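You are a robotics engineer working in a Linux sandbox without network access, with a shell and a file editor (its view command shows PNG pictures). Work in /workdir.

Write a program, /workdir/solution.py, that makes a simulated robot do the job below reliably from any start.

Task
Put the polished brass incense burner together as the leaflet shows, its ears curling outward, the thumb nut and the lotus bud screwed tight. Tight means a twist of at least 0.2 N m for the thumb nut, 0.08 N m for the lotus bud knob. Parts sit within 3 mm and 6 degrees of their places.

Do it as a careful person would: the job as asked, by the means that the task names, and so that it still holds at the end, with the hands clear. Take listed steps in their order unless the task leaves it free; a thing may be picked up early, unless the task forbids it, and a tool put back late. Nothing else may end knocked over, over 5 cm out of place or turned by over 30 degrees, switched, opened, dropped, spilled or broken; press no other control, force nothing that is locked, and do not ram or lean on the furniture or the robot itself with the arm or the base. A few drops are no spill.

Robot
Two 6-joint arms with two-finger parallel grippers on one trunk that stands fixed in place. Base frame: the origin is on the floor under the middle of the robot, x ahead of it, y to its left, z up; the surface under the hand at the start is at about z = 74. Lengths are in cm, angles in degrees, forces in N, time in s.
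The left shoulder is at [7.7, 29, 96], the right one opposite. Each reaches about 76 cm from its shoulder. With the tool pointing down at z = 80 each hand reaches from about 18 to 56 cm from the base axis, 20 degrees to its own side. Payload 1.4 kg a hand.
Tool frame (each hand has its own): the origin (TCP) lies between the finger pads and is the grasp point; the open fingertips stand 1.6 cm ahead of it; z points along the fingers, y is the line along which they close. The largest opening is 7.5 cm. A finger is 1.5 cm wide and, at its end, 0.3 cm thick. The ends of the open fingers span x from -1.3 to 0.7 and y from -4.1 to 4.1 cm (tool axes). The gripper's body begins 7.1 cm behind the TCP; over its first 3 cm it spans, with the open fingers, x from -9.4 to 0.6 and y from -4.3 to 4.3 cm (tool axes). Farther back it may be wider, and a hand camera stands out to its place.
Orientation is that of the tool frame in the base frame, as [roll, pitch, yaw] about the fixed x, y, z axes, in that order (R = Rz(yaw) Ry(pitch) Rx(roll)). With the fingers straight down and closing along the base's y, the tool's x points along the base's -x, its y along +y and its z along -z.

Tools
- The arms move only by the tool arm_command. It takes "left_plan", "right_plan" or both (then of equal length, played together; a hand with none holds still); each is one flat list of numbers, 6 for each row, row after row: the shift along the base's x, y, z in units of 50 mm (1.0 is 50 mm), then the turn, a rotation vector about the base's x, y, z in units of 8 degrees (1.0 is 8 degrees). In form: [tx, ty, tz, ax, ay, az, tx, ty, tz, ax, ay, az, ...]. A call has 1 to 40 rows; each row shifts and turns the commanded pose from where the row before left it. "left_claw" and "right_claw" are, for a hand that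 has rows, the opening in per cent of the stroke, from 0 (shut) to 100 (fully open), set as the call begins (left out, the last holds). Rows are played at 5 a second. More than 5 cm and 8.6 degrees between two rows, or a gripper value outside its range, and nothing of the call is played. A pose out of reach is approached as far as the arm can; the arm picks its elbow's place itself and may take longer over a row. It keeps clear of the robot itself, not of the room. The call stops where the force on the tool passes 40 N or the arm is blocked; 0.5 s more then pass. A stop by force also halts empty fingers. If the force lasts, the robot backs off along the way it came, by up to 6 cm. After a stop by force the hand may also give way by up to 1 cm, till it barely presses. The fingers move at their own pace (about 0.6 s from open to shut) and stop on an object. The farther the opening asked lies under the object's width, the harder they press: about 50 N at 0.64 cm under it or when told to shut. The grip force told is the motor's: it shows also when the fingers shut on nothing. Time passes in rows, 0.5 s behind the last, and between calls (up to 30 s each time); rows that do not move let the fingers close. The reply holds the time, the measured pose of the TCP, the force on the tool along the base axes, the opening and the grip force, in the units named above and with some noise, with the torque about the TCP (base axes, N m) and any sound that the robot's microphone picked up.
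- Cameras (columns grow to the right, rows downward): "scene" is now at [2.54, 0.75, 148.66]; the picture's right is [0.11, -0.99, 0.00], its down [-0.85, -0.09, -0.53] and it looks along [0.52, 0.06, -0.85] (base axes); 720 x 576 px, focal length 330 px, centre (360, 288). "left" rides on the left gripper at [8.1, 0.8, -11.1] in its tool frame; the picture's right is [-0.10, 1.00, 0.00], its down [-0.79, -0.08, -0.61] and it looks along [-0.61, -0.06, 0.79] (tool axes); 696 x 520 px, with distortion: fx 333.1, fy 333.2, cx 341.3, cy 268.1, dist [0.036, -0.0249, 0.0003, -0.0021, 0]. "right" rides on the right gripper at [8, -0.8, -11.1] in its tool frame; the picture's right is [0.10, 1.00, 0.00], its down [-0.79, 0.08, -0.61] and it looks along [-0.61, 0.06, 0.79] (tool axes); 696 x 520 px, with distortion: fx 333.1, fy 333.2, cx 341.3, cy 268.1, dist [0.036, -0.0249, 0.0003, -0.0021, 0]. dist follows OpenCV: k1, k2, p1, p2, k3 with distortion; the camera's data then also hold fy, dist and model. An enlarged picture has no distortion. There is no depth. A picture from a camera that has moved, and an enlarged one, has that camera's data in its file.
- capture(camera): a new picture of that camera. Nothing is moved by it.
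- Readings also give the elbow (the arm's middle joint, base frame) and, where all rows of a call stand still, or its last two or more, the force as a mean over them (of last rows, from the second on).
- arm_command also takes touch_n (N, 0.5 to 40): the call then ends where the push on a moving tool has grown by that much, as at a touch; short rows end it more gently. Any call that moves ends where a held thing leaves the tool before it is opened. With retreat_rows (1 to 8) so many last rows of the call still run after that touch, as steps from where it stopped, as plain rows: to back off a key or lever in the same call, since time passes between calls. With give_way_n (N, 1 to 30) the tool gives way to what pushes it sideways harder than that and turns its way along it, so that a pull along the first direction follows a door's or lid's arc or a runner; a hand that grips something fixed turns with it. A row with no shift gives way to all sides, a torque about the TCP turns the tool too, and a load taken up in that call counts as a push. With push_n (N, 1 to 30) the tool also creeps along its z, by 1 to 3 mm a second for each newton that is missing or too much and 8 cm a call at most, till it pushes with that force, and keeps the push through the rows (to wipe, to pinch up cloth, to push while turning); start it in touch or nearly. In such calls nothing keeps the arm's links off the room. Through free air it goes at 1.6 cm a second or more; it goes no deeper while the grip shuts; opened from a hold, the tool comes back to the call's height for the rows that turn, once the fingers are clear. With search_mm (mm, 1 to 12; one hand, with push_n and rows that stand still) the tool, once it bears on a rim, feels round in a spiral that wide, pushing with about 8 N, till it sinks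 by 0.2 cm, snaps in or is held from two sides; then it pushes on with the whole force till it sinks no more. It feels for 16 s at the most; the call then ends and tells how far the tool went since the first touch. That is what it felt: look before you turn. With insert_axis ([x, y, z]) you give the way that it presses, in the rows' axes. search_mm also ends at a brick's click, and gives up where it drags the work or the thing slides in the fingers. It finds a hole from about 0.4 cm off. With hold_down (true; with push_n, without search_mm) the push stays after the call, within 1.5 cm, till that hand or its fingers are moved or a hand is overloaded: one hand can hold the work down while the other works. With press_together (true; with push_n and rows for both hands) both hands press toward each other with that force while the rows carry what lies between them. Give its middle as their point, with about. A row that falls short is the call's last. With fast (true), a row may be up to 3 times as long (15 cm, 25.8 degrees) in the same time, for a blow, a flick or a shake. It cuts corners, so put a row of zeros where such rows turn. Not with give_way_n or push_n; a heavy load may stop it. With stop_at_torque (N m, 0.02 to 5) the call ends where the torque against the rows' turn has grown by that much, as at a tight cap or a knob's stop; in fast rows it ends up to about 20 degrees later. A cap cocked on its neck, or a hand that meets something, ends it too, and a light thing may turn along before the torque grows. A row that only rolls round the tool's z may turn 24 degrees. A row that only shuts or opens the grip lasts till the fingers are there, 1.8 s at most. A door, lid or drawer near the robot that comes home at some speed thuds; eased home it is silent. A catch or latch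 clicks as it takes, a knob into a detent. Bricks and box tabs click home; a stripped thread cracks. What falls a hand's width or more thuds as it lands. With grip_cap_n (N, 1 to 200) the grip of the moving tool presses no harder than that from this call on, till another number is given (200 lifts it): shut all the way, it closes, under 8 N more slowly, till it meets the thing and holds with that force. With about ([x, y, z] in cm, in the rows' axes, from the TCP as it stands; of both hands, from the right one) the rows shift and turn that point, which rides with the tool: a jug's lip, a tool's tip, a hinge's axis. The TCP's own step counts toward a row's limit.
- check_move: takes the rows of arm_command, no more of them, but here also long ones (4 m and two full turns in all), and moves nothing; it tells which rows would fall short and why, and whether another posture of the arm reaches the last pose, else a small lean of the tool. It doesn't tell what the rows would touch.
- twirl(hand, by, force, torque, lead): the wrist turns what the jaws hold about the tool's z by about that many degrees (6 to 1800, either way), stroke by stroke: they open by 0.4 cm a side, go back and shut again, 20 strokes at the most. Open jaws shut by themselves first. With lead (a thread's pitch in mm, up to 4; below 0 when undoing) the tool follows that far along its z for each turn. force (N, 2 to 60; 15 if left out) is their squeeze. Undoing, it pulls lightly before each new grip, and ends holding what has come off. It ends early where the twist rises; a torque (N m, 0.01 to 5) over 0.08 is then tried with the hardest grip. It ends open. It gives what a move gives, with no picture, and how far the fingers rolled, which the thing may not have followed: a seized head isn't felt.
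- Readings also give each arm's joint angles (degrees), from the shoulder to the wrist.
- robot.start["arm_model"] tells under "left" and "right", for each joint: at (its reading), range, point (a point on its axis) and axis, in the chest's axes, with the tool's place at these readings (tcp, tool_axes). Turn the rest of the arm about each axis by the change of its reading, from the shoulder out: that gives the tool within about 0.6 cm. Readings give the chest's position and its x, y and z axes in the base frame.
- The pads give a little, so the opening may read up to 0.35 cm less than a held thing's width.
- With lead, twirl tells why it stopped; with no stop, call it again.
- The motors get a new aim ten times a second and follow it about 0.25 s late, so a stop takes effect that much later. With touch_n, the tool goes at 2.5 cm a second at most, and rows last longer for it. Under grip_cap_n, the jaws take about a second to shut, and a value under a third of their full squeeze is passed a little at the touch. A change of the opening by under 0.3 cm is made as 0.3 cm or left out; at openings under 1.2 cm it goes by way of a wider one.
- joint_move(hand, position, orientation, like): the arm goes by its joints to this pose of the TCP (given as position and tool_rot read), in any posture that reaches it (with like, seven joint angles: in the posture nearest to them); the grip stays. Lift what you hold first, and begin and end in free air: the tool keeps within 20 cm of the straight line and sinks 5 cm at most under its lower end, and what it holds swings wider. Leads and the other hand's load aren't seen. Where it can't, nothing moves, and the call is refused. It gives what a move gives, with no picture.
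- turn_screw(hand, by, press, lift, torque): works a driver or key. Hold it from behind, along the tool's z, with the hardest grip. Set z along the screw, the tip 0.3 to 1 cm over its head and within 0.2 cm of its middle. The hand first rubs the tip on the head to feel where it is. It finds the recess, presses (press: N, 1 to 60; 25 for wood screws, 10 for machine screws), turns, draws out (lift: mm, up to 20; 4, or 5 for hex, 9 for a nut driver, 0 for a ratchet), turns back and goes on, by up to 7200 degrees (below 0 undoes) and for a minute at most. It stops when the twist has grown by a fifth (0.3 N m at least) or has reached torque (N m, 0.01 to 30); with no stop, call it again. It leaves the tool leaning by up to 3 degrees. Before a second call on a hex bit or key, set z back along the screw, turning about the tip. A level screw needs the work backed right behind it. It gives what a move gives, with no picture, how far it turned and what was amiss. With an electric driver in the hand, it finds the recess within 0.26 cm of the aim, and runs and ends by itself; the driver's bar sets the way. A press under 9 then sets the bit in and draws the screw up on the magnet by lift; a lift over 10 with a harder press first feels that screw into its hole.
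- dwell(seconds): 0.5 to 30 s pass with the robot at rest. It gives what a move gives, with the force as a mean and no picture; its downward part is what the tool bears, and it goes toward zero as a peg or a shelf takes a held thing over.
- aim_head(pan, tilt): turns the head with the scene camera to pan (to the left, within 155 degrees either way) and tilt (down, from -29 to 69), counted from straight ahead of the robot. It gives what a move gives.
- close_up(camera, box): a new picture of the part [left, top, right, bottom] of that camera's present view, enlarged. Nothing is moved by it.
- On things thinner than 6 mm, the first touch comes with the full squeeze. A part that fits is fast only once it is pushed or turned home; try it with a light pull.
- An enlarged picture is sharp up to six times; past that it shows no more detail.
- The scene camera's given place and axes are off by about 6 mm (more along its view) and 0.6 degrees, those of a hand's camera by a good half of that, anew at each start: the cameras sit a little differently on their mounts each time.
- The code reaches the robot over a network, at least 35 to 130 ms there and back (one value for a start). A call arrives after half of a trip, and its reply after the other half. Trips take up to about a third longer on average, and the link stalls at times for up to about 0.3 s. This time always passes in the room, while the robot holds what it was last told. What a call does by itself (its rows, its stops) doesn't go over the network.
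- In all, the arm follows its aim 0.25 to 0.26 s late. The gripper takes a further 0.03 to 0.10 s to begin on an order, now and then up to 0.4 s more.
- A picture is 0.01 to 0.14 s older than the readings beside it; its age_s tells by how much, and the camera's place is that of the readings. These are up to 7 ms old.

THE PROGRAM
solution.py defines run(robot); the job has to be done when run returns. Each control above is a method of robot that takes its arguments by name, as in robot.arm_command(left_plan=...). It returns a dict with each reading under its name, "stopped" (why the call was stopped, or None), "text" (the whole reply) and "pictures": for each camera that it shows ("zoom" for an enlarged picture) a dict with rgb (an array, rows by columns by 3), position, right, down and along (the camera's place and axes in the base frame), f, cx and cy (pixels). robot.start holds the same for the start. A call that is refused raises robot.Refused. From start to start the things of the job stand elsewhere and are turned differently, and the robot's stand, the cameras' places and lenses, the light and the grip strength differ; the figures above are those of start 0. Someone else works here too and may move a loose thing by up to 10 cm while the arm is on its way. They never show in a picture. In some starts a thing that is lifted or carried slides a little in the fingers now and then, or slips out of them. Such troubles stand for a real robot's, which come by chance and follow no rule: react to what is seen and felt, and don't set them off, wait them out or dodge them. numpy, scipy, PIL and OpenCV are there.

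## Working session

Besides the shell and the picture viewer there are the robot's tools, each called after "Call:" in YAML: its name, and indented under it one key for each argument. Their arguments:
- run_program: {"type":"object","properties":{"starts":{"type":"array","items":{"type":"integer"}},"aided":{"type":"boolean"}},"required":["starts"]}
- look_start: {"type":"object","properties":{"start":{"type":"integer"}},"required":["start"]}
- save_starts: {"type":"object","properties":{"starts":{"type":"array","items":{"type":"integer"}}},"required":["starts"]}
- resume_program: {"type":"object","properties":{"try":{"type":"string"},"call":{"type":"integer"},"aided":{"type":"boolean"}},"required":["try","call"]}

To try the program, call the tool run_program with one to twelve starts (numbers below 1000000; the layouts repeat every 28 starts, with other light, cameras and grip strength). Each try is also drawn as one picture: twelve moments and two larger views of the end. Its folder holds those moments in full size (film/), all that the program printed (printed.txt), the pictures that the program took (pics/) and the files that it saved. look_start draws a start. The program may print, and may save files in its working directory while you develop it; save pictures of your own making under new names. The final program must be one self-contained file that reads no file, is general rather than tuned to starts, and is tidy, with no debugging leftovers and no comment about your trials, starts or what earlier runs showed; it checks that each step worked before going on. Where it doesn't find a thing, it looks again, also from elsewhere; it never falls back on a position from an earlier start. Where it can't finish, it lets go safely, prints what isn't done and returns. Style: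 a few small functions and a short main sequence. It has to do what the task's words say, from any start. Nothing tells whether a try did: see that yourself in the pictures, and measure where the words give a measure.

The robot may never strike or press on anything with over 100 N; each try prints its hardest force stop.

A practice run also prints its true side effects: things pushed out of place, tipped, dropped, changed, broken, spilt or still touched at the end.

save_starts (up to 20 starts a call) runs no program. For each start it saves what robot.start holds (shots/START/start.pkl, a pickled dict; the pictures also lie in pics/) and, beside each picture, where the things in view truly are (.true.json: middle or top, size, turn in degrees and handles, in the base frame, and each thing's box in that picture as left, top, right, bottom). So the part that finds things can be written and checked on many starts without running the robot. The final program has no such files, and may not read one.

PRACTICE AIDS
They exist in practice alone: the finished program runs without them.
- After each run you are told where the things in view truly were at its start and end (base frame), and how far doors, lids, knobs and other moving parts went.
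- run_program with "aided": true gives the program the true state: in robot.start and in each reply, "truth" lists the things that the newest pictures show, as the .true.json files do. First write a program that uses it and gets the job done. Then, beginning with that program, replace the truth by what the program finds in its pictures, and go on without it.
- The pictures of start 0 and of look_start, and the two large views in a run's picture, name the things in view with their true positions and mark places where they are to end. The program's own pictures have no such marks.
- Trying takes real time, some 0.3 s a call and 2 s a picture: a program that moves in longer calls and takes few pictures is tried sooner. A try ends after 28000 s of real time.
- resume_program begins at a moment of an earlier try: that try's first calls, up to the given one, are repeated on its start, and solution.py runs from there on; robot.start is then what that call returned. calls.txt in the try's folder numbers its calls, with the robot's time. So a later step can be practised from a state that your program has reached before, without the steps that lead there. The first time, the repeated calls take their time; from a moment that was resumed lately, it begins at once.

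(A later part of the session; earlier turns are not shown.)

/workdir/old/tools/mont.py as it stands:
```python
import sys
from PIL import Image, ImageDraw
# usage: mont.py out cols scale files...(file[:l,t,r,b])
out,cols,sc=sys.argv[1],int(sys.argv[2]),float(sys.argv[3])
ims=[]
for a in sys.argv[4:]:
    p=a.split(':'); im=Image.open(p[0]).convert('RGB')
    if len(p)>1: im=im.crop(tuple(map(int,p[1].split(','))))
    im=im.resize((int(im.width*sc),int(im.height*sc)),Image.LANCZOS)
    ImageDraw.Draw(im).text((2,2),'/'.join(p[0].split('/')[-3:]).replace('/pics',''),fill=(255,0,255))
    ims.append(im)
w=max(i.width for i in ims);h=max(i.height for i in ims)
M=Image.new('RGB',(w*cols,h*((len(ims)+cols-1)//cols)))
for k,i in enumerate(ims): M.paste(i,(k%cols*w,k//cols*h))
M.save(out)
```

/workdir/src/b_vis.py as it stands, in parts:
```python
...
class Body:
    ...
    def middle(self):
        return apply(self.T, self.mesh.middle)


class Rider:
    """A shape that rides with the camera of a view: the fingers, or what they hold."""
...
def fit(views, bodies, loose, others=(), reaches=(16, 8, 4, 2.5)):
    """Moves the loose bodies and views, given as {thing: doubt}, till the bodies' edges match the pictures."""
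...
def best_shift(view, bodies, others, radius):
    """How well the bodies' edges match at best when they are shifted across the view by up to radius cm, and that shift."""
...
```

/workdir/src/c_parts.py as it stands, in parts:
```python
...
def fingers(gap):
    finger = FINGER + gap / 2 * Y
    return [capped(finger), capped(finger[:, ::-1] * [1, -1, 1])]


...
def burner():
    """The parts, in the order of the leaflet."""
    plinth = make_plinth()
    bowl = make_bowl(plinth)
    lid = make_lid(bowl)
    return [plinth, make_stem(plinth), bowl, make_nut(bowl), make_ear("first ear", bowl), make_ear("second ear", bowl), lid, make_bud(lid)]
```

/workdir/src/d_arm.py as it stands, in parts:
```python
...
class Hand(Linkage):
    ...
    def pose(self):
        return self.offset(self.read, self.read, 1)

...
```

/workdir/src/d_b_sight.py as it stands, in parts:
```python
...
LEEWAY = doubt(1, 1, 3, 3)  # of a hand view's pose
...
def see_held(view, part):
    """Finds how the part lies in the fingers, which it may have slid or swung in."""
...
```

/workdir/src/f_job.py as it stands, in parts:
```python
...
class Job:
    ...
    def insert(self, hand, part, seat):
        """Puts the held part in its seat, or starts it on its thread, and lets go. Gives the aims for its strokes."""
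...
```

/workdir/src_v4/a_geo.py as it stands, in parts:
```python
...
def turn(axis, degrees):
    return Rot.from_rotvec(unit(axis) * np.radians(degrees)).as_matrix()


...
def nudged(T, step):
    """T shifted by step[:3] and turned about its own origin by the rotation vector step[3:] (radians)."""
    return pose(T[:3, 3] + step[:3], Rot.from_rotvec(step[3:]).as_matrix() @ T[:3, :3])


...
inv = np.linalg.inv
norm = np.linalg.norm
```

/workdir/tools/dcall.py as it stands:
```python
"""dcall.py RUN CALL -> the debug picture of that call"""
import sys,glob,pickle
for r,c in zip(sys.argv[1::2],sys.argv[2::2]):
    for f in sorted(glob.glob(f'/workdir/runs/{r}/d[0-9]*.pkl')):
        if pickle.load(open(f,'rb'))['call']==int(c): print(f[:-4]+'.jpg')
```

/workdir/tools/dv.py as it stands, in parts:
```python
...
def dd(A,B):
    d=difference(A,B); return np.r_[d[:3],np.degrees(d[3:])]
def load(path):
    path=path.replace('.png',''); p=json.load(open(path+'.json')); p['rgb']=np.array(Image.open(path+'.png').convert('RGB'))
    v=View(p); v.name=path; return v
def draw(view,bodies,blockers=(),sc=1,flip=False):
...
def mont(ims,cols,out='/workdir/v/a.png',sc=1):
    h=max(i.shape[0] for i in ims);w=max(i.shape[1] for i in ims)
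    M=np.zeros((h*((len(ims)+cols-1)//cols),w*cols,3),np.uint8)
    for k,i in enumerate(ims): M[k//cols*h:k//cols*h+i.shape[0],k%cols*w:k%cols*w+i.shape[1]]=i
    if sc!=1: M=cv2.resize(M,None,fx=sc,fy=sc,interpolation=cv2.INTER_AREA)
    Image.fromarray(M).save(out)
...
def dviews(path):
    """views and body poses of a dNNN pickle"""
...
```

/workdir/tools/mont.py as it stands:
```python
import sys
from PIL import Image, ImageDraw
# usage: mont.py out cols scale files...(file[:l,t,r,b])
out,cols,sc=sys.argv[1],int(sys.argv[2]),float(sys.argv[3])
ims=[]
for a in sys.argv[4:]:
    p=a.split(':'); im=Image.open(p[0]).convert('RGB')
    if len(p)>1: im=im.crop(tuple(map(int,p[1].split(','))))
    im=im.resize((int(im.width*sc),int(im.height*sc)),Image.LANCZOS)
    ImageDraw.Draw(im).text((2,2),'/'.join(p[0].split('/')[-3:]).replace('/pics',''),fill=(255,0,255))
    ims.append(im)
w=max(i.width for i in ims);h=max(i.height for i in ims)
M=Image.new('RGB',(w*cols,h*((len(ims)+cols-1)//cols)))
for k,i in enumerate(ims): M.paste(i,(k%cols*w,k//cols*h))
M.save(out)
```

```bash
cd /workdir; for s in 1 5 6 7 8 9; do echo "== $s"; grep -E ' plan (thumb|lotus).*(right|left) 0 |  sink| rub|seated| pull|AGAIN|TROUBLE|  height|CHECKPOINT (thumb|lotus|bowl|lid)|no grip' runs/028_start$s/log.txt | awk '/CHECKPOINT (bowl|lid)/{on=1;next} /CHECKPOINT (thumb|lotus)/{on=0; print "|"} on' | grep -v ' plan ' | sed -E 's/^\[([0-9]+) [0-9]+s\] +//; s/sink [-0-9.]+ \[ *[-0-9.]+ +[-0-9.]+ +([-0-9.]+).*/s\1/; s/rub \[ *([-0-9.]+) +([-0-9.]+) +([-0-9.]+).*/R(\1,\2,\3)/; s/(seated|height) \[ *([-0-9.]+) +([-0-9.]+) +([-0-9.]+) +([-0-9.]+) +([-0-9.]+).*/\1(\2,\3,\4;\5,\6)/; s/the (lotus bud|thumb nut) //' | tr '\n' ' ' | cut -c1-900; echo; done
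```

```text
== 1
s1.07 s0.51 R(-0.04,0.09,0.49) s0.5 seated(0.02,0.02,0.6;-0.55,-0.2) pull 0.6 [0.69 0.7 ] height(0.01,-0.03,0.2;-1.62,0.11) | TROUBLE the right arm is held up on its way s1.77 s0.59 s-0.55 s-0.65 s1.84 s0.99 s0.92 s0.69 R(-0.06,0.06,0.69) s0.69 seated(-0.12,0.06,0.59;1.57,3.36) pull 0.59 [0.66 0.84] height(-0.07,-0.08,0.17;-2.34,1.37) | 

== 5
s1.85 s0.84 s-0.3 s-0.53 s1.38 R(0.2,0.18,1.4) s1.39 R(0.17,0.14,1.4) s1.39 R(0.32,0.13,1.39) s1.4 R(0.46,0.16,1.38) s1.39 seated(0.49,0.17,1.54;0.18,-0.94) AGAIN doesn't go in s0.99 s0.53 R(0.02,0.05,0.53) s0.56 seated(0.07,-0.01,0.63;-0.35,-0.15) pull 0.63 [0.93 0.97] height(0.05,-0.05,0.2;-1.52,-0.02) | s1.87 s1.28 s1.27 s0.88 R(0.19,-0.1,0.91) s0.89 seated(0.63,-0.31,1.;-2.78,-10.24) AGAIN doesn't go in s0.93 R(0.14,0.02,0.93) s0.93 R(0.19,0.14,0.92) s0.91 seated(0.23,0.12,0.94;2.06,-0.95) pull 0.94 [1.09 1.58] AGAIN doesn't take the thread AGAIN is not seen where it should be AGAIN is not seen where it should be TROUBLE is not seen where it should be s5.07 TROUBLE is not where it was TROUBLE is not in sight TROUBLE is not in sight TROUBLE is not in sight TROUBLE is not in sight TROUBLE is not in sight 

== 6
s0.98 s0.5 R(-0.04,0.06,0.46) s0.45 seated(0.03,0.01,0.6;-0.27,-0.43) pull 0.6 [0.12 0.16] height(0.02,-0.03,0.21;-1.29,-0.09) | s2.1 s1.06 s-0.03 s-0.65 s-0.7 AGAIN is not seen where it should be AGAIN is not seen where it should be AGAIN is not seen where it should be AGAIN is not seen where it should be TROUBLE is not seen where it should be s1.79 s1.26 s1.11 R(-0.02,-0.02,1.06) s0.98 R(0.07,-0.08,0.99) s0.98 seated(-0.05,0.03,0.64;-2.38,-2.95) pull 0.64 [0.13 0.25] height(-0.03,0.02,0.21;1.34,1.25) | 

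== 7
s1.04 s0.48 R(0.03,0.01,0.45) s0.48 seated(0.05,0.02,0.6;-0.47,-0.44) pull 0.6 [0.47 0.55] height(0.05,0.02,0.21;-0.5,-0.37) no grip 0.0 41.4 [-0.9, -0.7, 5.9] TROUBLE is not in the fingers | s1.91 s0.73 s-0.43 s-0.66 s2. s1.06 s0.27 s0.22 s0.58 R(0.05,0.1,0.6) s0.59 seated(-0.03,0.03,0.67;1.41,2.73) pull 0.67 [0.61 0.99] AGAIN doesn't take the thread AGAIN is not seen where it should be s1.21 R(0.13,0.11,1.21) s1.17 R(0.12,0.1,1.19) s1.2 R(0.08,0.1,1.18) s1.18 R(0.13,0.11,1.2) s1.2 seated(0.19,-0.1,1.16;1.05,-1.43) AGAIN doesn't go in AGAIN is not seen where it should be TROUBLE is not seen where it should be s5.16 TROUBLE is not where it was TROUBLE is not in sight TROUBLE is not in sight TROUBLE is not in sight TROUBLE is not in sight TROUBLE is not in sight 

== 8
s1.11 s0.5 R(-0.03,0.06,0.48) s0.48 seated(0.03,0.02,0.6;-0.55,-0.32) pull 0.6 [0.42 0.45] height(0.01,-0.02,0.2;-1.51,0.1) | TROUBLE is not where it was s2.07 s1.35 s0.53 s-0.22 s-0.36 s1.9 s0.8 s0.18 s0.12 AGAIN is not seen where it should be s0.68 R(-0.07,0.03,0.67) s0.67 seated(-0.07,0.02,0.73;1.25,2.89) pull 0.73 [0.57 0.64] height(-0.04,0.04,0.31;1.86,3.16) | 

== 9
s1.41 R(0.25,0.14,1.39) s1.37 R(0.23,0.18,1.38) s1.4 R(0.31,0.14,1.4) s1.38 R(0.37,0.15,1.42) s1.41 seated(0.45,0.12,1.5;0.57,-1.26) AGAIN doesn't go in s1.26 s0.64 R(0.07,0.07,0.49) s0.5 seated(0.07,-0.01,0.58;-0.39,-0.24) pull 0.58 [0.72 0.74] height(0.07,-0.08,0.22;-1.64,0.33) | 
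```

```bash
cd /workdir; grep -v '^      \.' runs/028_start6/log.txt | sed -n '/CHECKPOINT lid/,$p' | grep -E 'observe|AGAIN|TROUB|grip' | cut -c1-150 | head -24;  for c in 377 381 385 389; do python3 tools/dcall.py 028_start6 $c; done; python3 tools/dcall.py 028_start5 428
```

```text
[352 1444s] grip lotus bud 2.53 57.4 [ 0.03  0.06  0.1  -0.   -0.13 -0.04]
[371 1502s] grip lotus bud 2.59 56.8 [-0.02 -0.03  0.17  0.1  -0.16  0.2 ]
[378 1546s] observe [0.48 0.73] [0.59 0.6 ] jump [-0.68  0.12 -0.12  1.68 -0.93  2.98] slid [-0.21  0.01  0.12 -0.71 -2.57  1.02]
[378 1546s] AGAIN the lotus bud is not seen where it should be
[382 1583s] observe [0.44 0.73] [0.64 0.53] jump [-0.41  1.42 -0.93 -2.49  1.49  1.32] slid [-0.07 -0.03 -0.04  1.08 -1.85  0.26]
[382 1583s] AGAIN the lotus bud is not seen where it should be
[386 1615s] observe [0.43 0.72] [0.55 0.56] jump [-0.69  0.09 -0.58  1.84 -0.99  2.64] slid [-0.26 -0.    0.42 -0.09  0.34  0.71]
[386 1615s] AGAIN the lotus bud is not seen where it should be
[390 1653s] observe [0.48 0.69] [0.57 0.58] jump [-0.69  0.01 -0.21  1.86 -1.09  2.89] slid [-0.21  0.02  0.15 -0.82 -2.37  0.23]
[390 1653s] AGAIN the lotus bud is not seen where it should be
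[390 1653s] TROUBLE the lotus bud is not seen where it should be
[412 1735s] grip lotus bud 2.53 57.1 [-0.1  -0.12 -0.15 -0.21  0.16 -0.04]
[418 1778s] observe [0.67 0.75] [0.69 0.83] jump [-0.31  0.33 -0.46  1.69 -0.2   0.38] slid [-0.36 -0.02 -0.09  0.26 -0.7  -0.16]
[421 1810s] observe [0.77 0.71] [0.62 0.82] jump [ 0.19 -0.2   0.47  0.71  0.53  5.18] slid [ 0.03  0.02  0.03 -0.41  0.96  0.64]
[424 1842s] observe [0.8  0.74] [0.77 0.79] jump [-0.01  0.17 -0.25 -0.62 -0.09  0.71] slid [-0.   -0.01  0.    0.21 -0.09 -0.33]
[427 1875s] observe [0.8  0.72] [0.62 0.82] jump [-0.14 -0.01 -0.2   0.18 -0.31  0.07] slid [-0.03 -0.02  0.    0.68 -0.39 -0.29]
[430 1913s] observe [0.75 0.6 ] [0.49 0.7 ] jump [-0.01 -0.02  0.    0.02  0.03  0.33] slid [ 0.1   0.02 -0.33 -0.55 -3.71  0.45]
[433 1944s] observe [0.76 0.56] [0.44 0.74] jump [ 0.04 -0.02 -0.03  0.07  0.   -0.15] slid [-0.05  0.01  0.01  0.35 -0.97  0.01]
[441 2017s] observe [0.75 0.7 ] [0.58 0.83] jump [-0.05  0.06 -0.   -0.03 -0.01 -0.09] slid [-0.1   0.01  0.33 -0.99  3.5   0.46]
[501 2260s] observe [0.76 0.73] [0.69 0.8 ] jump [-0.01 -0.17  0.05  0.08 -0.14 -0.24] slid 
[546 2415s] observe [0.83 0.68] [0.65 0.83] jump [-0.08  0.24 -0.03 -0.18 -0.13  0.14] slid 
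/workdir/runs/028_start5/d067_observe_lotus_bud.jpg
```

```bash
cd /workdir; python3 tools/mont.py v/a.png 1 0.85 $(python3 tools/dcall.py 028_start6 378) $(python3 tools/dcall.py 028_start6 433) $(python3 tools/dcall.py 028_start5 441)
```

```text
(no output)
```

View /workdir/v/a.png

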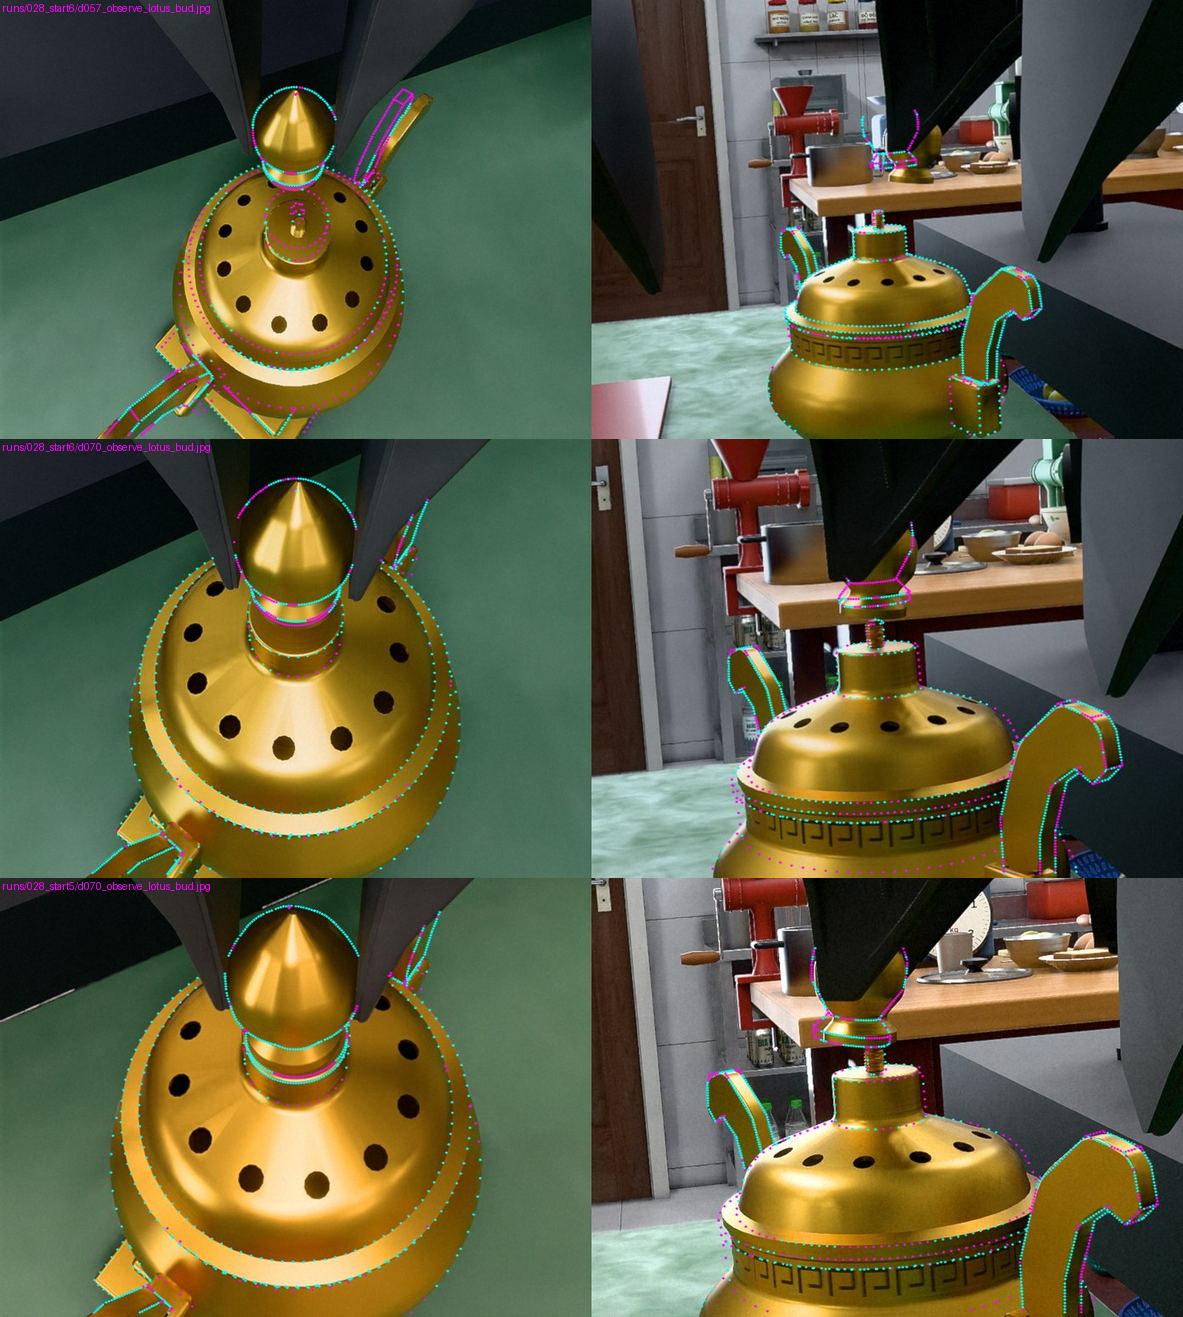

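```bash
cd /workdir; cat tools/tobs.py; grep -B4 -E '^\[(378|427|430|433) .*observe' runs/028_start6/log.txt | grep -E 'guesses|observe' | cut -c1-120
```

```text
"""tobs.py PATTERN STEP: locate() from perturbed priors on recorded observations"""
import sys; sys.path.insert(0,'/workdir/tools')
from dv import *
LOG=[]; builtins.dbg=lambda *a,level=1: LOG.append(a[1:])
by={p.name:p for p in burner()}; rng=np.random.default_rng(int(sys.argv[3]) if len(sys.argv)>3 else 0)
files=[f for pat in sys.argv[1].split(',') for f in sorted(glob.glob(f'/workdir/runs/{pat}*observe*.pkl'))][::int(sys.argv[2])]
for f in files:
    (own,side),_=dviews(f[:-4]); bodies=pickle.load(open(f,'rb'))['bodies']
    part=by[bodies[0][0]]; truth=part.T=bodies[0][1]; part.mesh=part.shape; fixed=[Body(by[n].shape,T) for n,T in bodies[1:]]
    held=abs(own.gap-part.width)<0.45
    for v in (own,side): v.fingers=Rider(v,v.fingers.mesh,v.fingers.T)
    first=rng.random()<0.6; s=(1.0,2.0) if first else (0.25,0.6); radius=4 if first else 1.2
    for v in (own,side):
        F=v.fingers.T; D=nudged(F,np.r_[rng.normal(0,s[0],3),np.radians(rng.normal(0,s[1],3))])@inv(F); v.T=D@v.T
        if v is own and held: part.T=nudged(D@part.T,np.r_[rng.normal(0,s[0]/6,3),np.radians(rng.normal(0,s[1],3))])
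    LOG.clear(); t=time.time(); m=locate(own,side,part,fixed,held,radius); d=dd(truth,part.T)
    bad=norm(d[:3])>0.2 or norm(d[3:5])>2.5
    print('BAD' if bad else '   ',f[14:-4].replace('observe_',''),int(held),radius,f'{time.time()-t:.1f}s',d[:5].round(2),m.of_views,m.of_bodies[:2],[a[0].tolist() for a in LOG],flush=True)
      .    guesses [0.57 0.56 0.55 0.56] [141. 134. 130. 131.]
      .    guesses [0.71 0.72 0.74] [55. 55. 59.]
      .    guesses [0.26 0.18 0.18 0.24 0.3  0.23] [-139. -190. -186.  -61.  -95. -165.]
[378 1546s] observe [0.48 0.73] [0.59 0.6 ] jump [-0.68  0.12 -0.12  1.68 -0.93  2.98] slid [-0.21  0.01  0.12 -0.71 -2.
[424 1842s] observe [0.8  0.74] [0.77 0.79] jump [-0.01  0.17 -0.25 -0.62 -0.09  0.71] slid [-0.   -0.01  0.    0.21 -0.
      .    guesses [0.53 0.57 0.53 0.56] [108. 142. 108. 131.]
      .    guesses [0.61 0.61 0.54] [47. 47. 33.]
      .    guesses [0.49 0.26 0.25 0.49 0.52 0.32] [215. -77. -74. 219. 208. 198.]
[427 1875s] observe [0.8  0.72] [0.62 0.82] jump [-0.14 -0.01 -0.2   0.18 -0.31  0.07] slid [-0.03 -0.02  0.    0.68 -0.
      .    guesses [0.53 0.53 0.52 0.55] [112. 112. 106. 123.]
      .    guesses [0.58 0.58 0.52] [41. 41. 27.]
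      .    guesses [0.3  0.4  0.4  0.25 0.4  0.3 ] [122. 112. 114. 136. 114. 147.]
[430 1913s] observe [0.75 0.6 ] [0.49 0.7 ] jump [-0.01 -0.02  0.    0.02  0.03  0.33] slid [ 0.1   0.02 -0.33 -0.55 -3.
      .    guesses [0.53 0.53 0.53 0.49] [109. 115. 111.  77.]
      .    guesses [0.5  0.5  0.59] [24. 24. 32.]
      .    guesses [0.28 0.35 0.34 0.28 0.26 0.31] [196.  45.  64. 196. 157.  58.]
[433 1944s] observe [0.76 0.56] [0.44 0.74] jump [ 0.04 -0.02 -0.03  0.07  0.   -0.15] slid [-0.05  0.01  0.01  0.35 -0.
```

```bash
cd /workdir; grep -v '^      \.' runs/028_start9/log.txt | sed -n '/CHECKPOINT first_ear/,$p' | grep -v ' survey' | cut -c1-170 | head -36;  grep -v '^      \.' runs/028_start9/log.txt | sed -n '1,/CHECKPOINT plinth/p' | grep -E 'drag|grip|survey|plan' | cut -c1-130
```

```text
[440 1669s] CHECKPOINT first_ear call 440
[440 1676s] plan second ear [0.4, 0.22, 0.01, 0.13, 0.13, 0.13, 0.13, 0.13] left 0 [-31  59  66  -4  12 -57] [ -77  -15  141   21  -50 -107] [24.  2. 83.] [0. 0. 1.]
[444 1693s] look second ear 0.66 jump [-0.56 -0.18  0.33  0.45  0.34  1.7 ] part [ 57.84 -10.24  77.89] [-0.01  0.04  1.  ] 
[444 1700s] plan second ear [0.42, -1.0, 0.13, 0.13] left 0 [-31  60  69 -10   9 -57] [ -79  -10  140   19  -54 -109] [24.  2. 83.] [0. 0. 1.]
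[446 1708s] look second ear 0.66 jump [ 0.11 -0.1   0.07  0.45  0.65 -0.22] part [ 57.84 -10.24  77.89] [-0.01  0.04  1.  ] 
[448 1712s] grip second ear 2.2 50.8 [ 0.    0.02  0.07 -0.03 -0.2  -0.08]
[449 1717s] lift 2.2 [ 0.02 -0.42  0.26  0.08  0.07 -0.01]
[454 1742s] observe [0.77 0.87] [0.76 0.81] jump [-0.54 -0.5   0.24  0.64  0.21  1.11] slid [-0.24  0.26  0.29 -0.25  2.04  5.25]
[457 1755s] observe [0.69 0.81] [0.75 0.72] jump [ 0.12  0.07 -0.05  0.12 -0.03  0.44] slid [ 0.04 -0.01 -0.06 -0.86 -1.1  -1.24]
[457 1755s]    miss [-0.   -0.1   0.07] [ 0.08 -0.25 -2.18]
[460 1771s]    sink 1.48 [ 0.18 -0.04  1.57 -0.44 -0.1   0.46] 2.2
[461 1777s]    sink 0.97 [ 0.1  -0.11  1.19 -0.75 -0.07  0.21] 2.2
[462 1782s]    sink 0.59 [ 0.1  -0.08  0.68 -0.49  0.02  0.3 ] 2.2
[463 1787s]    sink 0.08 [ 0.14 -0.08  0.12 -0.44 -0.1   0.36] 2.2
[464 1792s]    sink -0.4 [ 0.23 -0.1  -0.13 -0.68 -0.39  0.49] 2.2
[466 1805s] observe [0.64 0.79] [0.67 0.72] jump [ 0.11  0.26 -0.06 -1.33 -0.21 -1.25] slid [ 0.07  0.21 -0.26  0.12  2.55  3.59]
[466 1805s]    seated [ 0.01  0.06 -0.21  0.37  0.04 -4.42] 
[469 1822s] AGAIN the left arm is held up on its way
[469 1822s] TROUBLE the left arm is held up on its way
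[473 1830s] TROUBLE the left arm is held up on its way
[481 1846s] burner [-0.05 -0.03  0.    0.    0.   -0.49]
[481 1847s] plan second ear [0.97, -1.0] left 0 [-19  46 109  30  69 -23] [-24  27 109  52  64 -26] [24.  2. 83.] [0. 0. 1.]
[485 1859s] look second ear 0.31 jump [-1.22 -0.96 -0.45  3.54  2.31  2.41] part [26.73  3.72 77.87] [-0.04  0.14  0.99] 
[485 1859s] TROUBLE the second ear is not where it was
[492 1872s] burner [-0.02  0.01  0.    0.    0.    0.06]
[492 1875s] plan second ear [0.93, -1.0] left 0 [-18  52  99  51  70  -7] [-23  33 101  66  65 -13] [24.  2. 83.] [0. 0. 1.]
[495 1881s] look second ear 0.26 jump [-1.66  0.5  -1.91 -0.74  1.19 -1.2 ] part [26.67  3.56 77.91] [-0.06  0.1   0.99] 
[495 1881s] TROUBLE the second ear is not where it was
[502 1894s] burner [-0.01  0.    0.    0.    0.   -0.05]
[502 1899s] plan second ear [1.0, -1.0] left 0 [-18  52  99  51  70  -7] [-23  33 101  66  65 -13] [24.  2. 83.] [0. 0. 1.]
[505 1907s] look second ear 0.25 jump [-1.92 -0.54  0.    3.6  -0.9  -0.5 ] part [26.77  3.73 77.89] [-0.04  0.14  0.99] 
[505 1907s] TROUBLE the second ear is not where it was
[513 1919s] burner [ 0.05 -0.    0.    0.    0.    0.03]
[513 1921s] plan second ear [0.95, -1.0] left 0 [-19  46 109  30  69 -22] [-24  27 109  52  64 -26] [24.  2. 83.] [0. 0. 1.]
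[517 1932s] look second ear 0.29 jump [-3.04  1.96  1.68  0.92  1.1   1.09] part [26.68  3.6  77.89] [-0.06  0.12  0.99] 
[517 1932s] TROUBLE the second ear is not where it was
[5 44s] survey 78 [('plinth', [54.0, 9.0, 79.0, np.float64(1.0)]), ('stem', [42.0, 33.0, 77.0, np.float64(1.0)]), ('bowl', [59.0, 
[7 55s] CHECKPOINT survey call 7
[7 55s] plan plinth [0.66, -1.0] left 0 [-18  61  40  70  29  72] [-58  27 104  19   3   5] [28. -5. 74.] [0. 0. 1.]
[10 64s] plan plinth [0.63] left 0 [-18  63  36  75  30  72] [-58  27 102  23   3   4] [28. -5. 74.] [0. 0. 1.]
[15 75s] grip plinth 0.68 50.8 [-0.01  0.   -0.23 -0.06  0.04  0.05]
[19 96s] drag [-1.11  2.87 -0.13  5.69  3.   -0.11]
[27 120s] survey 71 [('plinth', [26.0, -2.0, 79.0, np.float64(1.0)]), ('stem', [42.0, 33.0, 77.0, np.float64(1.0)]), ('bowl', [59.
[27 120s] plan plinth [1.2, 1.2] left 0 [-59  38  81  59   1   5] [-59  47  66  65   1   4] [28. -5. 74.] [0. 0. 1.]
[30 129s] plan plinth [1.2] left 0 [-57  40  77  62   2   6] [-58  49  62  68   2   5] [28. -5. 74.] [0. 0. 1.]
[34 137s] grip plinth 0.68 51.3 [ 0.01 -0.03  0.11 -0.1  -0.06  0.13]
[38 153s] drag [-1.28  1.96  0.41  4.53  2.88  1.12]
[46 193s] survey 71 [('plinth', [27.0, -3.0, 79.0, np.float64(1.0)]), ('stem', [42.0, 33.0, 77.0, np.float64(1.0)]), ('bowl', [59.
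[46 193s] plan plinth [1.2, 1.2] left 0 [-58  44  71  65   1   3] [-58  49  61  69   1   5] [28. -5. 74.] [0. 0. 1.]
[49 203s] plan plinth [1.2] left 0 [-58  49  63  73   1   3] [-58  55  52  78   1   5] [28. -5. 74.] [0. 0. 1.]
[53 210s] grip plinth 0.68 51.1 [ 0.07 -0.1   0.11 -0.31  0.    0.09]
[57 221s] drag [-0.62  1.21  0.37  2.54  1.52  0.56]
[65 264s] survey 70 [('plinth', [27.0, -4.0, 79.0, np.float64(1.0)]), ('stem', [42.0, 33.0, 77.0, np.float64(1.0)]), ('bowl', [59.
[71 278s] survey 70 [('plinth', [27.0, -4.0, 79.0, np.float64(1.0)]), ('stem', [42.0, 33.0, 77.0, np.float64(1.0)]), ('bowl', [59.
```

```bash
cd /workdir; cat > tools/rep.py <<'E'
"""rep.py RUN CALL..: what calls.txt says of these calls"""
import sys
L=open(f'/workdir/runs/{sys.argv[1]}/calls.txt').read().split('\n')
for c in sys.argv[2:]:
    for l in L:
        if l.split(' ')[0].rstrip(':.')==c or l.strip().split(' ')[0].rstrip(':.')==c: print(l[:400])
E
python3 tools/rep.py 028_start9 467 468 469 470 472 473; python3 tools/rep.py 028_start8 274 275; python3 tools/rep.py 028_start1 327 328; grep -B6 'held up' runs/028_start1/log.txt | cut -c1-200;  grep -B5 'held up' runs/028_start8/log.txt | cut -c1-200; ls runs/028_start9 | grep -v '^d0' | tr '\n' ' '
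```

```text
467 1580.2 s arm_command
468 1582.0 s arm_command
469 1586.0 s arm_command
470 1587.7 s arm_command
472 1593.3 s arm_command
473 1598.4 s arm_command
274 856.0 s arm_command
275 860.0 s arm_command
327 1061.1 s arm_command
328 1066.9 s arm_command
[322 1234s] plan lotus bud [-1.0, -1.0, 0.69] right 2 [ 27  49  70  62  -2 -31] [ 28  33 101  49  -2 -71] [ 36. -22.  75.] [-0.2  1.   0. ]
      .    guesses [0.69 0.68 0.69 0.68] [89. 86. 89. 86.]
[324 1239s] look lotus bud 0.67 jump [ 0.17  0.04  0.02 -0.07 -0.43 -0.19] part [ 42.34 -15.94  75.74] [0.52 0.85 0.04] 
[326 1242s] grip lotus bud 2.53 57.3 [-0.08  0.04 -0.06  0.03  0.21 -0.02]
[327 1245s] lift 2.53 [ 0.12 -0.15 -0.12  0.13  0.03  0.02]
      . travel right [ 36.   -19.97  79.05] [ 28.  29.  99.  55.  -2. -71.] [0.1, 0.1, 0.3, 0.3, 0.3, 0.3]
[328 1252s] TROUBLE the right arm is held up on its way
      .    guesses [0.63 0.63 0.62 0.63] [247. 247. 243. 247.]
      .    guesses [0.69 0.68 0.64] [107. 104.  88.]
      .    guesses [0.48 0.47 0.47 0.47 0.47 0.3 ] [63. 61. 62. 62. 61. 28.]
[272 994s] observe [0.65 0.82] [0.8  0.76] jump [ 0.2   0.13 -0.05 -0.44 -0.59 -1.  ] slid [ 0.15  0.2  -0.29 -1.94  0.23  0.51]
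[272 994s]    seated [ 0.    0.   -0.18  0.4   0.7  -0.55] 
[275 1008s] AGAIN the left arm is held up on its way
[275 1008s] TROUBLE the left arm is held up on its way
calls.txt ck_bowl.pkl ck_first_ear.pkl ck_plinth.pkl ck_stem.pkl ck_survey.pkl ck_thumb_nut.pkl film film.png log.txt pics printed.txt solution.py 
```

```bash
cd /workdir; grep -v '^      \.' runs/028_start7/log.txt | grep -B14 -A14 'no grip' | cut -c1-150; sed -n '220,232p' runs/028_start7/calls.txt | tr '\n' ';'
```

```text
[148 654s]    stroke 0.6 190 [1.7, 1.9, 0.9] [0.37, -0.29, 0.09] 2.62 
[151 662s]    pull 0.6 [0.47 0.55]
[158 680s]    stroke 0.6 190 [4.4, 1.7, 4.3] [0.36, 0.02, 0.09] 2.62 
[165 697s]    stroke 0.55 190 [3.3, 2.9, 3.8] [0.16, 0.1, 0.16] 2.64 
[172 714s]    stroke 0.49 190 [0.5, -2.6, 3.1] [0.64, -0.28, 0.14] 2.61 
[179 731s]    stroke 0.44 190 [0.0, -1.7, 2.6] [0.36, 0.07, 0.14] 2.64 
[186 748s]    stroke 0.39 190 [2.2, -0.3, 6.0] [0.06, 0.1, 0.11] 2.62 
[193 766s]    stroke 0.33 190 [5.9, 2.6, 2.6] [0.36, 0.08, 0.08] 2.62 
[200 787s]    stroke 0.28 190 [3.7, 0.5, 3.7] [0.41, 0.01, 0.09] 2.62 
[205 796s] observe [0.86 0.68] [0.84 0.78] jump [ 0.07 -0.05 -0.03 -0.01  0.07 -0.67] slid 
[205 796s]    height [ 0.05  0.02  0.21 -0.5  -0.37 -0.49]
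[209 817s]    stroke 0.21 190 [2.7, 0.4, 2.8] [0.61, -0.16, 0.09] 2.61 
[216 842s]    stroke 0.15 190 [3.9, -0.4, 2.1] [0.58, -0.02, 0.12] 2.64 
[223 867s]    stroke 0.1 190 [4.6, 0.6, 3.7] [0.38, 0.05, 0.13] 2.61 
[229 881s] no grip 0.0 41.4 [-0.9, -0.7, 5.9]
[229 881s] TROUBLE the thumb nut is not in the fingers
[235 896s] observe [0.84 0.75] [0.82 0.83] jump [-0.06  0.09 -0.04 -0.   -0.17  0.1 ] slid 
[238 908s] observe [0.81 0.72] [0.73 0.82] jump [-0.18 -0.07  0.12  0.45  0.36  0.23] slid 
[241 917s] observe [0.88 0.75] [0.88 0.81] jump [ 0.22  0.08  0.28 -0.52 -0.31 -0.54] slid 
[244 927s] observe [0.84 0.7 ] [0.86 0.75] jump [ 0.03 -0.05 -0.38  0.09 -0.12  0.19] slid 
[248 943s] REPLY stopped in row 18 (right hand): the torque grew by the amount asked; the commanded pose is now the measured one [('stopped in row 18 
[248 943s]    stroke 0.07 120 [-0.6, 1.3, 0.8] [-0.04, -0.22, -0.07] 2.66 
[255 956s] REPLY stopped in row 3 (right hand): the torque grew by the amount asked; the commanded pose is now the measured one [('stopped in row 3 (r
[255 956s]    stroke 0.03 15 [1.5, 4.0, 2.3] [-0.08, 0.12, -0.14] 2.66 
[262 966s] REPLY stopped in row 4 (right hand): the torque grew by the amount asked; the commanded pose is now the measured one [('stopped in row 4 (r
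[262 966s]    stroke 0.03 9 [0.5, 2.7, 0.8] [-0.17, 0.0, -0.12] 2.64 
[268 977s] observe [0.85 0.74] [0.86 0.79] jump [-0.13  0.1  -0.02  0.13 -0.03  0.18] slid 
[268 977s]    confirm [ 0.05 -0.    0.05 -1.05  0.   -0.03] 
[268 977s] CHECKPOINT thumb_nut call 268
220 691.3 s arm_command;221 693.0 s arm_command;222 694.2 s arm_command;223 701.1 s arm_command;224 702.1 s arm_command;225 703.9 s arm_command;226 707.0 s arm_command;227 710.4 s arm_command;228 712.0 s arm_command;229 713.6 s dwell;230 715.5 s arm_command;231 719.3 s arm_command;232 721.1 s arm_command;
```

```bash
cd /workdir; export OMP_NUM_THREADS=1; cat > tools/cases.py <<'E'
"""recorded observations with their starting poses"""
import sys,re; sys.path.insert(0,'/workdir/tools')
from dv import *
by={p.name:p for p in burner()}
def nums(s): return np.array([float(x) for x in re.findall(r'-?\d+\.?\d*(?:e-?\d+)?',s)])
def cases(pat):
    for run in sorted(glob.glob(f'/workdir/runs/{pat}')):
        lines={int(l[1:].split()[0]):l for l in open(run+'/log.txt') if '] observe ' in l}; prev=None
        for f in sorted(glob.glob(run+'/d*observe*.pkl')):
            d=pickle.load(open(f,'rb')); l=lines[d['call']]; yield f,d,l,prev; prev=d
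def setup(f,d,l,prev):
    (own,side),_=dviews(f[:-4]); bodies=d['bodies']
    part=by[bodies[0][0]]; part.T=bodies[0][1]; part.mesh=part.shape; fixed=[Body(by[n].shape,T) for n,T in bodies[1:]]
    for v in (own,side): v.fingers=Rider(v,v.fingers.mesh,v.fingers.T)
    rec=dict(own=own.T,side=side.T,part=part.T,fixed=[b.T for b in fixed])
    jump=nums(l.split('jump')[1].split('slid')[0]); slid=nums(l.split('slid')[1]); held=len(slid)==6
    F=own.fingers.T; F0=nudged(F,-np.r_[jump[:3],np.radians(jump[3:])])
    if held: part.T=F0@nudged(inv(F)@part.T,-np.r_[slid[:3],np.radians(slid[3:])])
    own.T=F0@inv(F)@own.T
    steady=prev is not None and norm(prev['views'][1][1][:3,3]-d['views'][1][1][:3,3])<0.1 and prev['bodies'][0][0]==bodies[0][0]
    if steady: side.T=prev['views'][1][0]
    return own,side,part,fixed,held,steady,rec
def show(own,side,part,fixed): return [draw(v,[part,*fixed],[own.fingers,side.fingers],flip=True) for v in (own,side)]
E
cat > /tmp/e1.py <<'E'
import sys; sys.path.insert(0,'/workdir/tools')
from cases import *
builtins.dbg=lambda *a,level=1: None
c=[c for c in cases('028_start6') if c[1]['call']==378][0]
own,side,part,fixed,held,steady,rec=setup(*c); load=see_held(own,part); start=own.T
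others=[own.fingers,load]
for d in np.arange(-3,3.1,0.75):
    own.T=pose(d*start[:3,2])@start; t=time.time()
    sc,sh=best_shift(own,fixed,others,4); t1=time.time()-t; own.T=pose(-sh)@own.T; g=own.T
    out=[]
    for reaches in ((20,12,6,3),(10,6,3)):
        own.T=g; t=time.time(); m=fit([own],fixed,{own:LEEWAY},others,reaches); out+= [round(m.share,2),dd(start,own.T).round(1),round(time.time()-t,1)]
    print(d,round(sc,3),sh.round(1),round(t1,2),*out)
E
python3 /tmp/e1.py
```

```text
-3.0 0.225 [ 1.7  0.  -1.1] 0.16 0.27 [-0.  -1.6  3.3  2.2 -0.   1.8] 0.9 0.25 [ 0.6 -1.2  3.4  0.8  1.4  0.8] 0.6
-2.25 0.228 [ 1.  -0.1 -0.7] 0.12 0.29 [-0.2 -1.1  2.   1.9 -1.5  1.8] 0.9 0.29 [-0.3 -1.1  2.3  1.5 -1.6  0.7] 0.6
-1.5 0.231 [ 0.6 -0.1 -0.5] 0.12 0.28 [-0.6 -1.1  1.7  2.1 -2.6  2. ] 0.8 0.29 [-0.  -1.   1.8  1.7 -1.   0.9] 0.6
-0.75 0.239 [ 0.3 -1.  -0.6] 0.1 0.3 [-0.1  0.2  0.1  1.3 -0.  -0.3] 0.8 0.3 [ 0.2  0.3  0.8  0.9  0.5 -0.3] 0.6
0.0 0.264 [ 0.1 -0.7 -0.3] 0.12 0.36 [-0.5  0.4 -0.3  1.1 -0.4  2.3] 0.8 0.31 [-0.1  0.1  0.1  1.3  0.  -0.6] 0.6
0.75 0.269 [-0.2 -0.5 -0.1] 0.11 0.42 [-0.6  0.2 -0.2  1.6 -0.9  2.8] 0.8 0.35 [-0.5  0.6 -0.6  0.6 -0.1  1.5] 0.6
1.5 0.26 [-0.4 -0.3  0.2] 0.11 0.43 [-0.7  0.2 -0.1  1.7 -0.9  2.9] 0.8 0.35 [-0.7  0.6 -0.7  0.6 -0.6  1.7] 0.6
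2.25 0.236 [-0.6 -0.   0.4] 0.11 0.34 [-0.1  0.5 -0.5  0.7  0.8  1.6] 0.9 0.33 [-0.4  0.8 -1.7 -0.5  0.5  0.2] 0.6
3.0 0.238 [ 0.1 -0.3 -0.2] 0.13 0.28 [-1.7  0.8 -2.1  1.1 -0.   1.4] 0.8 0.31 [-1.6  0.8 -2.2  1.1  0.2  0.9] 0.6
```

```bash
cd /workdir; export OMP_NUM_THREADS=1; cat > /tmp/e1.py <<'E'
import sys; sys.path.insert(0,'/workdir/tools')
from cases import *
builtins.dbg=lambda *a,level=1: None
c=[c for c in cases('028_start6') if c[1]['call']==378][0]
own,side,part,fixed,held,steady,rec=setup(*c); load=see_held(own,part); start=own.T
others=[own.fingers,load]; res=[]; m0=fixed[0].middle()
def about(p,R): return pose(p,R)@pose(-p)
for d in np.arange(-2,2.1,1):
  for yaw in range(-12,13,4):
   for pitch in (-5,0,5):
    own.T=about(m0,turn(Z,yaw)@turn(start[:3,0],pitch))@pose(d*start[:3,2])@start
    sc,sh=best_shift(own,fixed,others,4); res.append((sc,d,yaw,pitch,pose(-sh)@own.T))
res.sort(key=lambda r:-r[0]); best=None
for sc,d,yaw,pitch,T in res[:10]:
    own.T=T; m=fit([own],fixed,{own:LEEWAY},others,(20,12,6,3)); print(round(sc,3),d,yaw,pitch,round(m.share,2),m.of_bodies,dd(start,own.T))
    if best is None or m.share>best[0]: best=m.share,own.T
own.T=best[1]; part.T=load.T; mont(show(own,side,part,fixed),2)
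E
python3 /tmp/e1.py
```

```text
0.318 2.0 8 5 0.72 [0.86 0.18 0.   0.51 0.   0.81 0.68] [-2.25  1.05 -0.42  0.99 -4.36  6.72]
0.303 2.0 8 0 0.73 [0.86 0.27 0.   0.56 0.   0.81 0.66] [-2.18  0.95 -0.45  1.27 -4.17  6.67]
0.301 1.0 8 5 0.73 [0.86 0.21 0.   0.49 0.   0.83 0.68] [-2.25  1.06 -0.41  0.94 -4.39  6.72]
0.294 0.0 4 0 0.5 [0.41 0.41 0.   0.31 0.   0.74 0.68] [-0.95 -0.09  0.27  2.61 -1.59  5.54]
0.292 0.0 8 5 0.46 [0.48 0.27 0.   0.34 0.   0.61 0.44] [-2.78  1.52  1.22 -1.46 -6.89  6.8 ]
0.292 1.0 4 5 0.34 [0.37 0.17 0.   0.3  0.   0.2  0.52] [-1.62  1.45  0.55 -1.47 -3.71  4.47]
0.292 2.0 4 5 0.73 [0.87 0.21 0.   0.53 0.   0.79 0.67] [-2.2   1.01 -0.44  1.1  -4.23  6.69]
0.29 1.0 4 0 0.42 [0.28 0.41 0.   0.22 0.   0.68 0.64] [-1.16 -0.18 -0.26  2.81 -1.99  5.41]
0.283 2.0 4 0 0.73 [0.86 0.28 0.   0.56 0.   0.81 0.66] [-2.17  0.93 -0.46  1.34 -4.15  6.65]
0.281 -1.0 4 0 0.48 [0.41 0.43 0.   0.29 0.   0.69 0.65] [-0.92 -0.06  0.3   2.55 -1.54  5.53]
```

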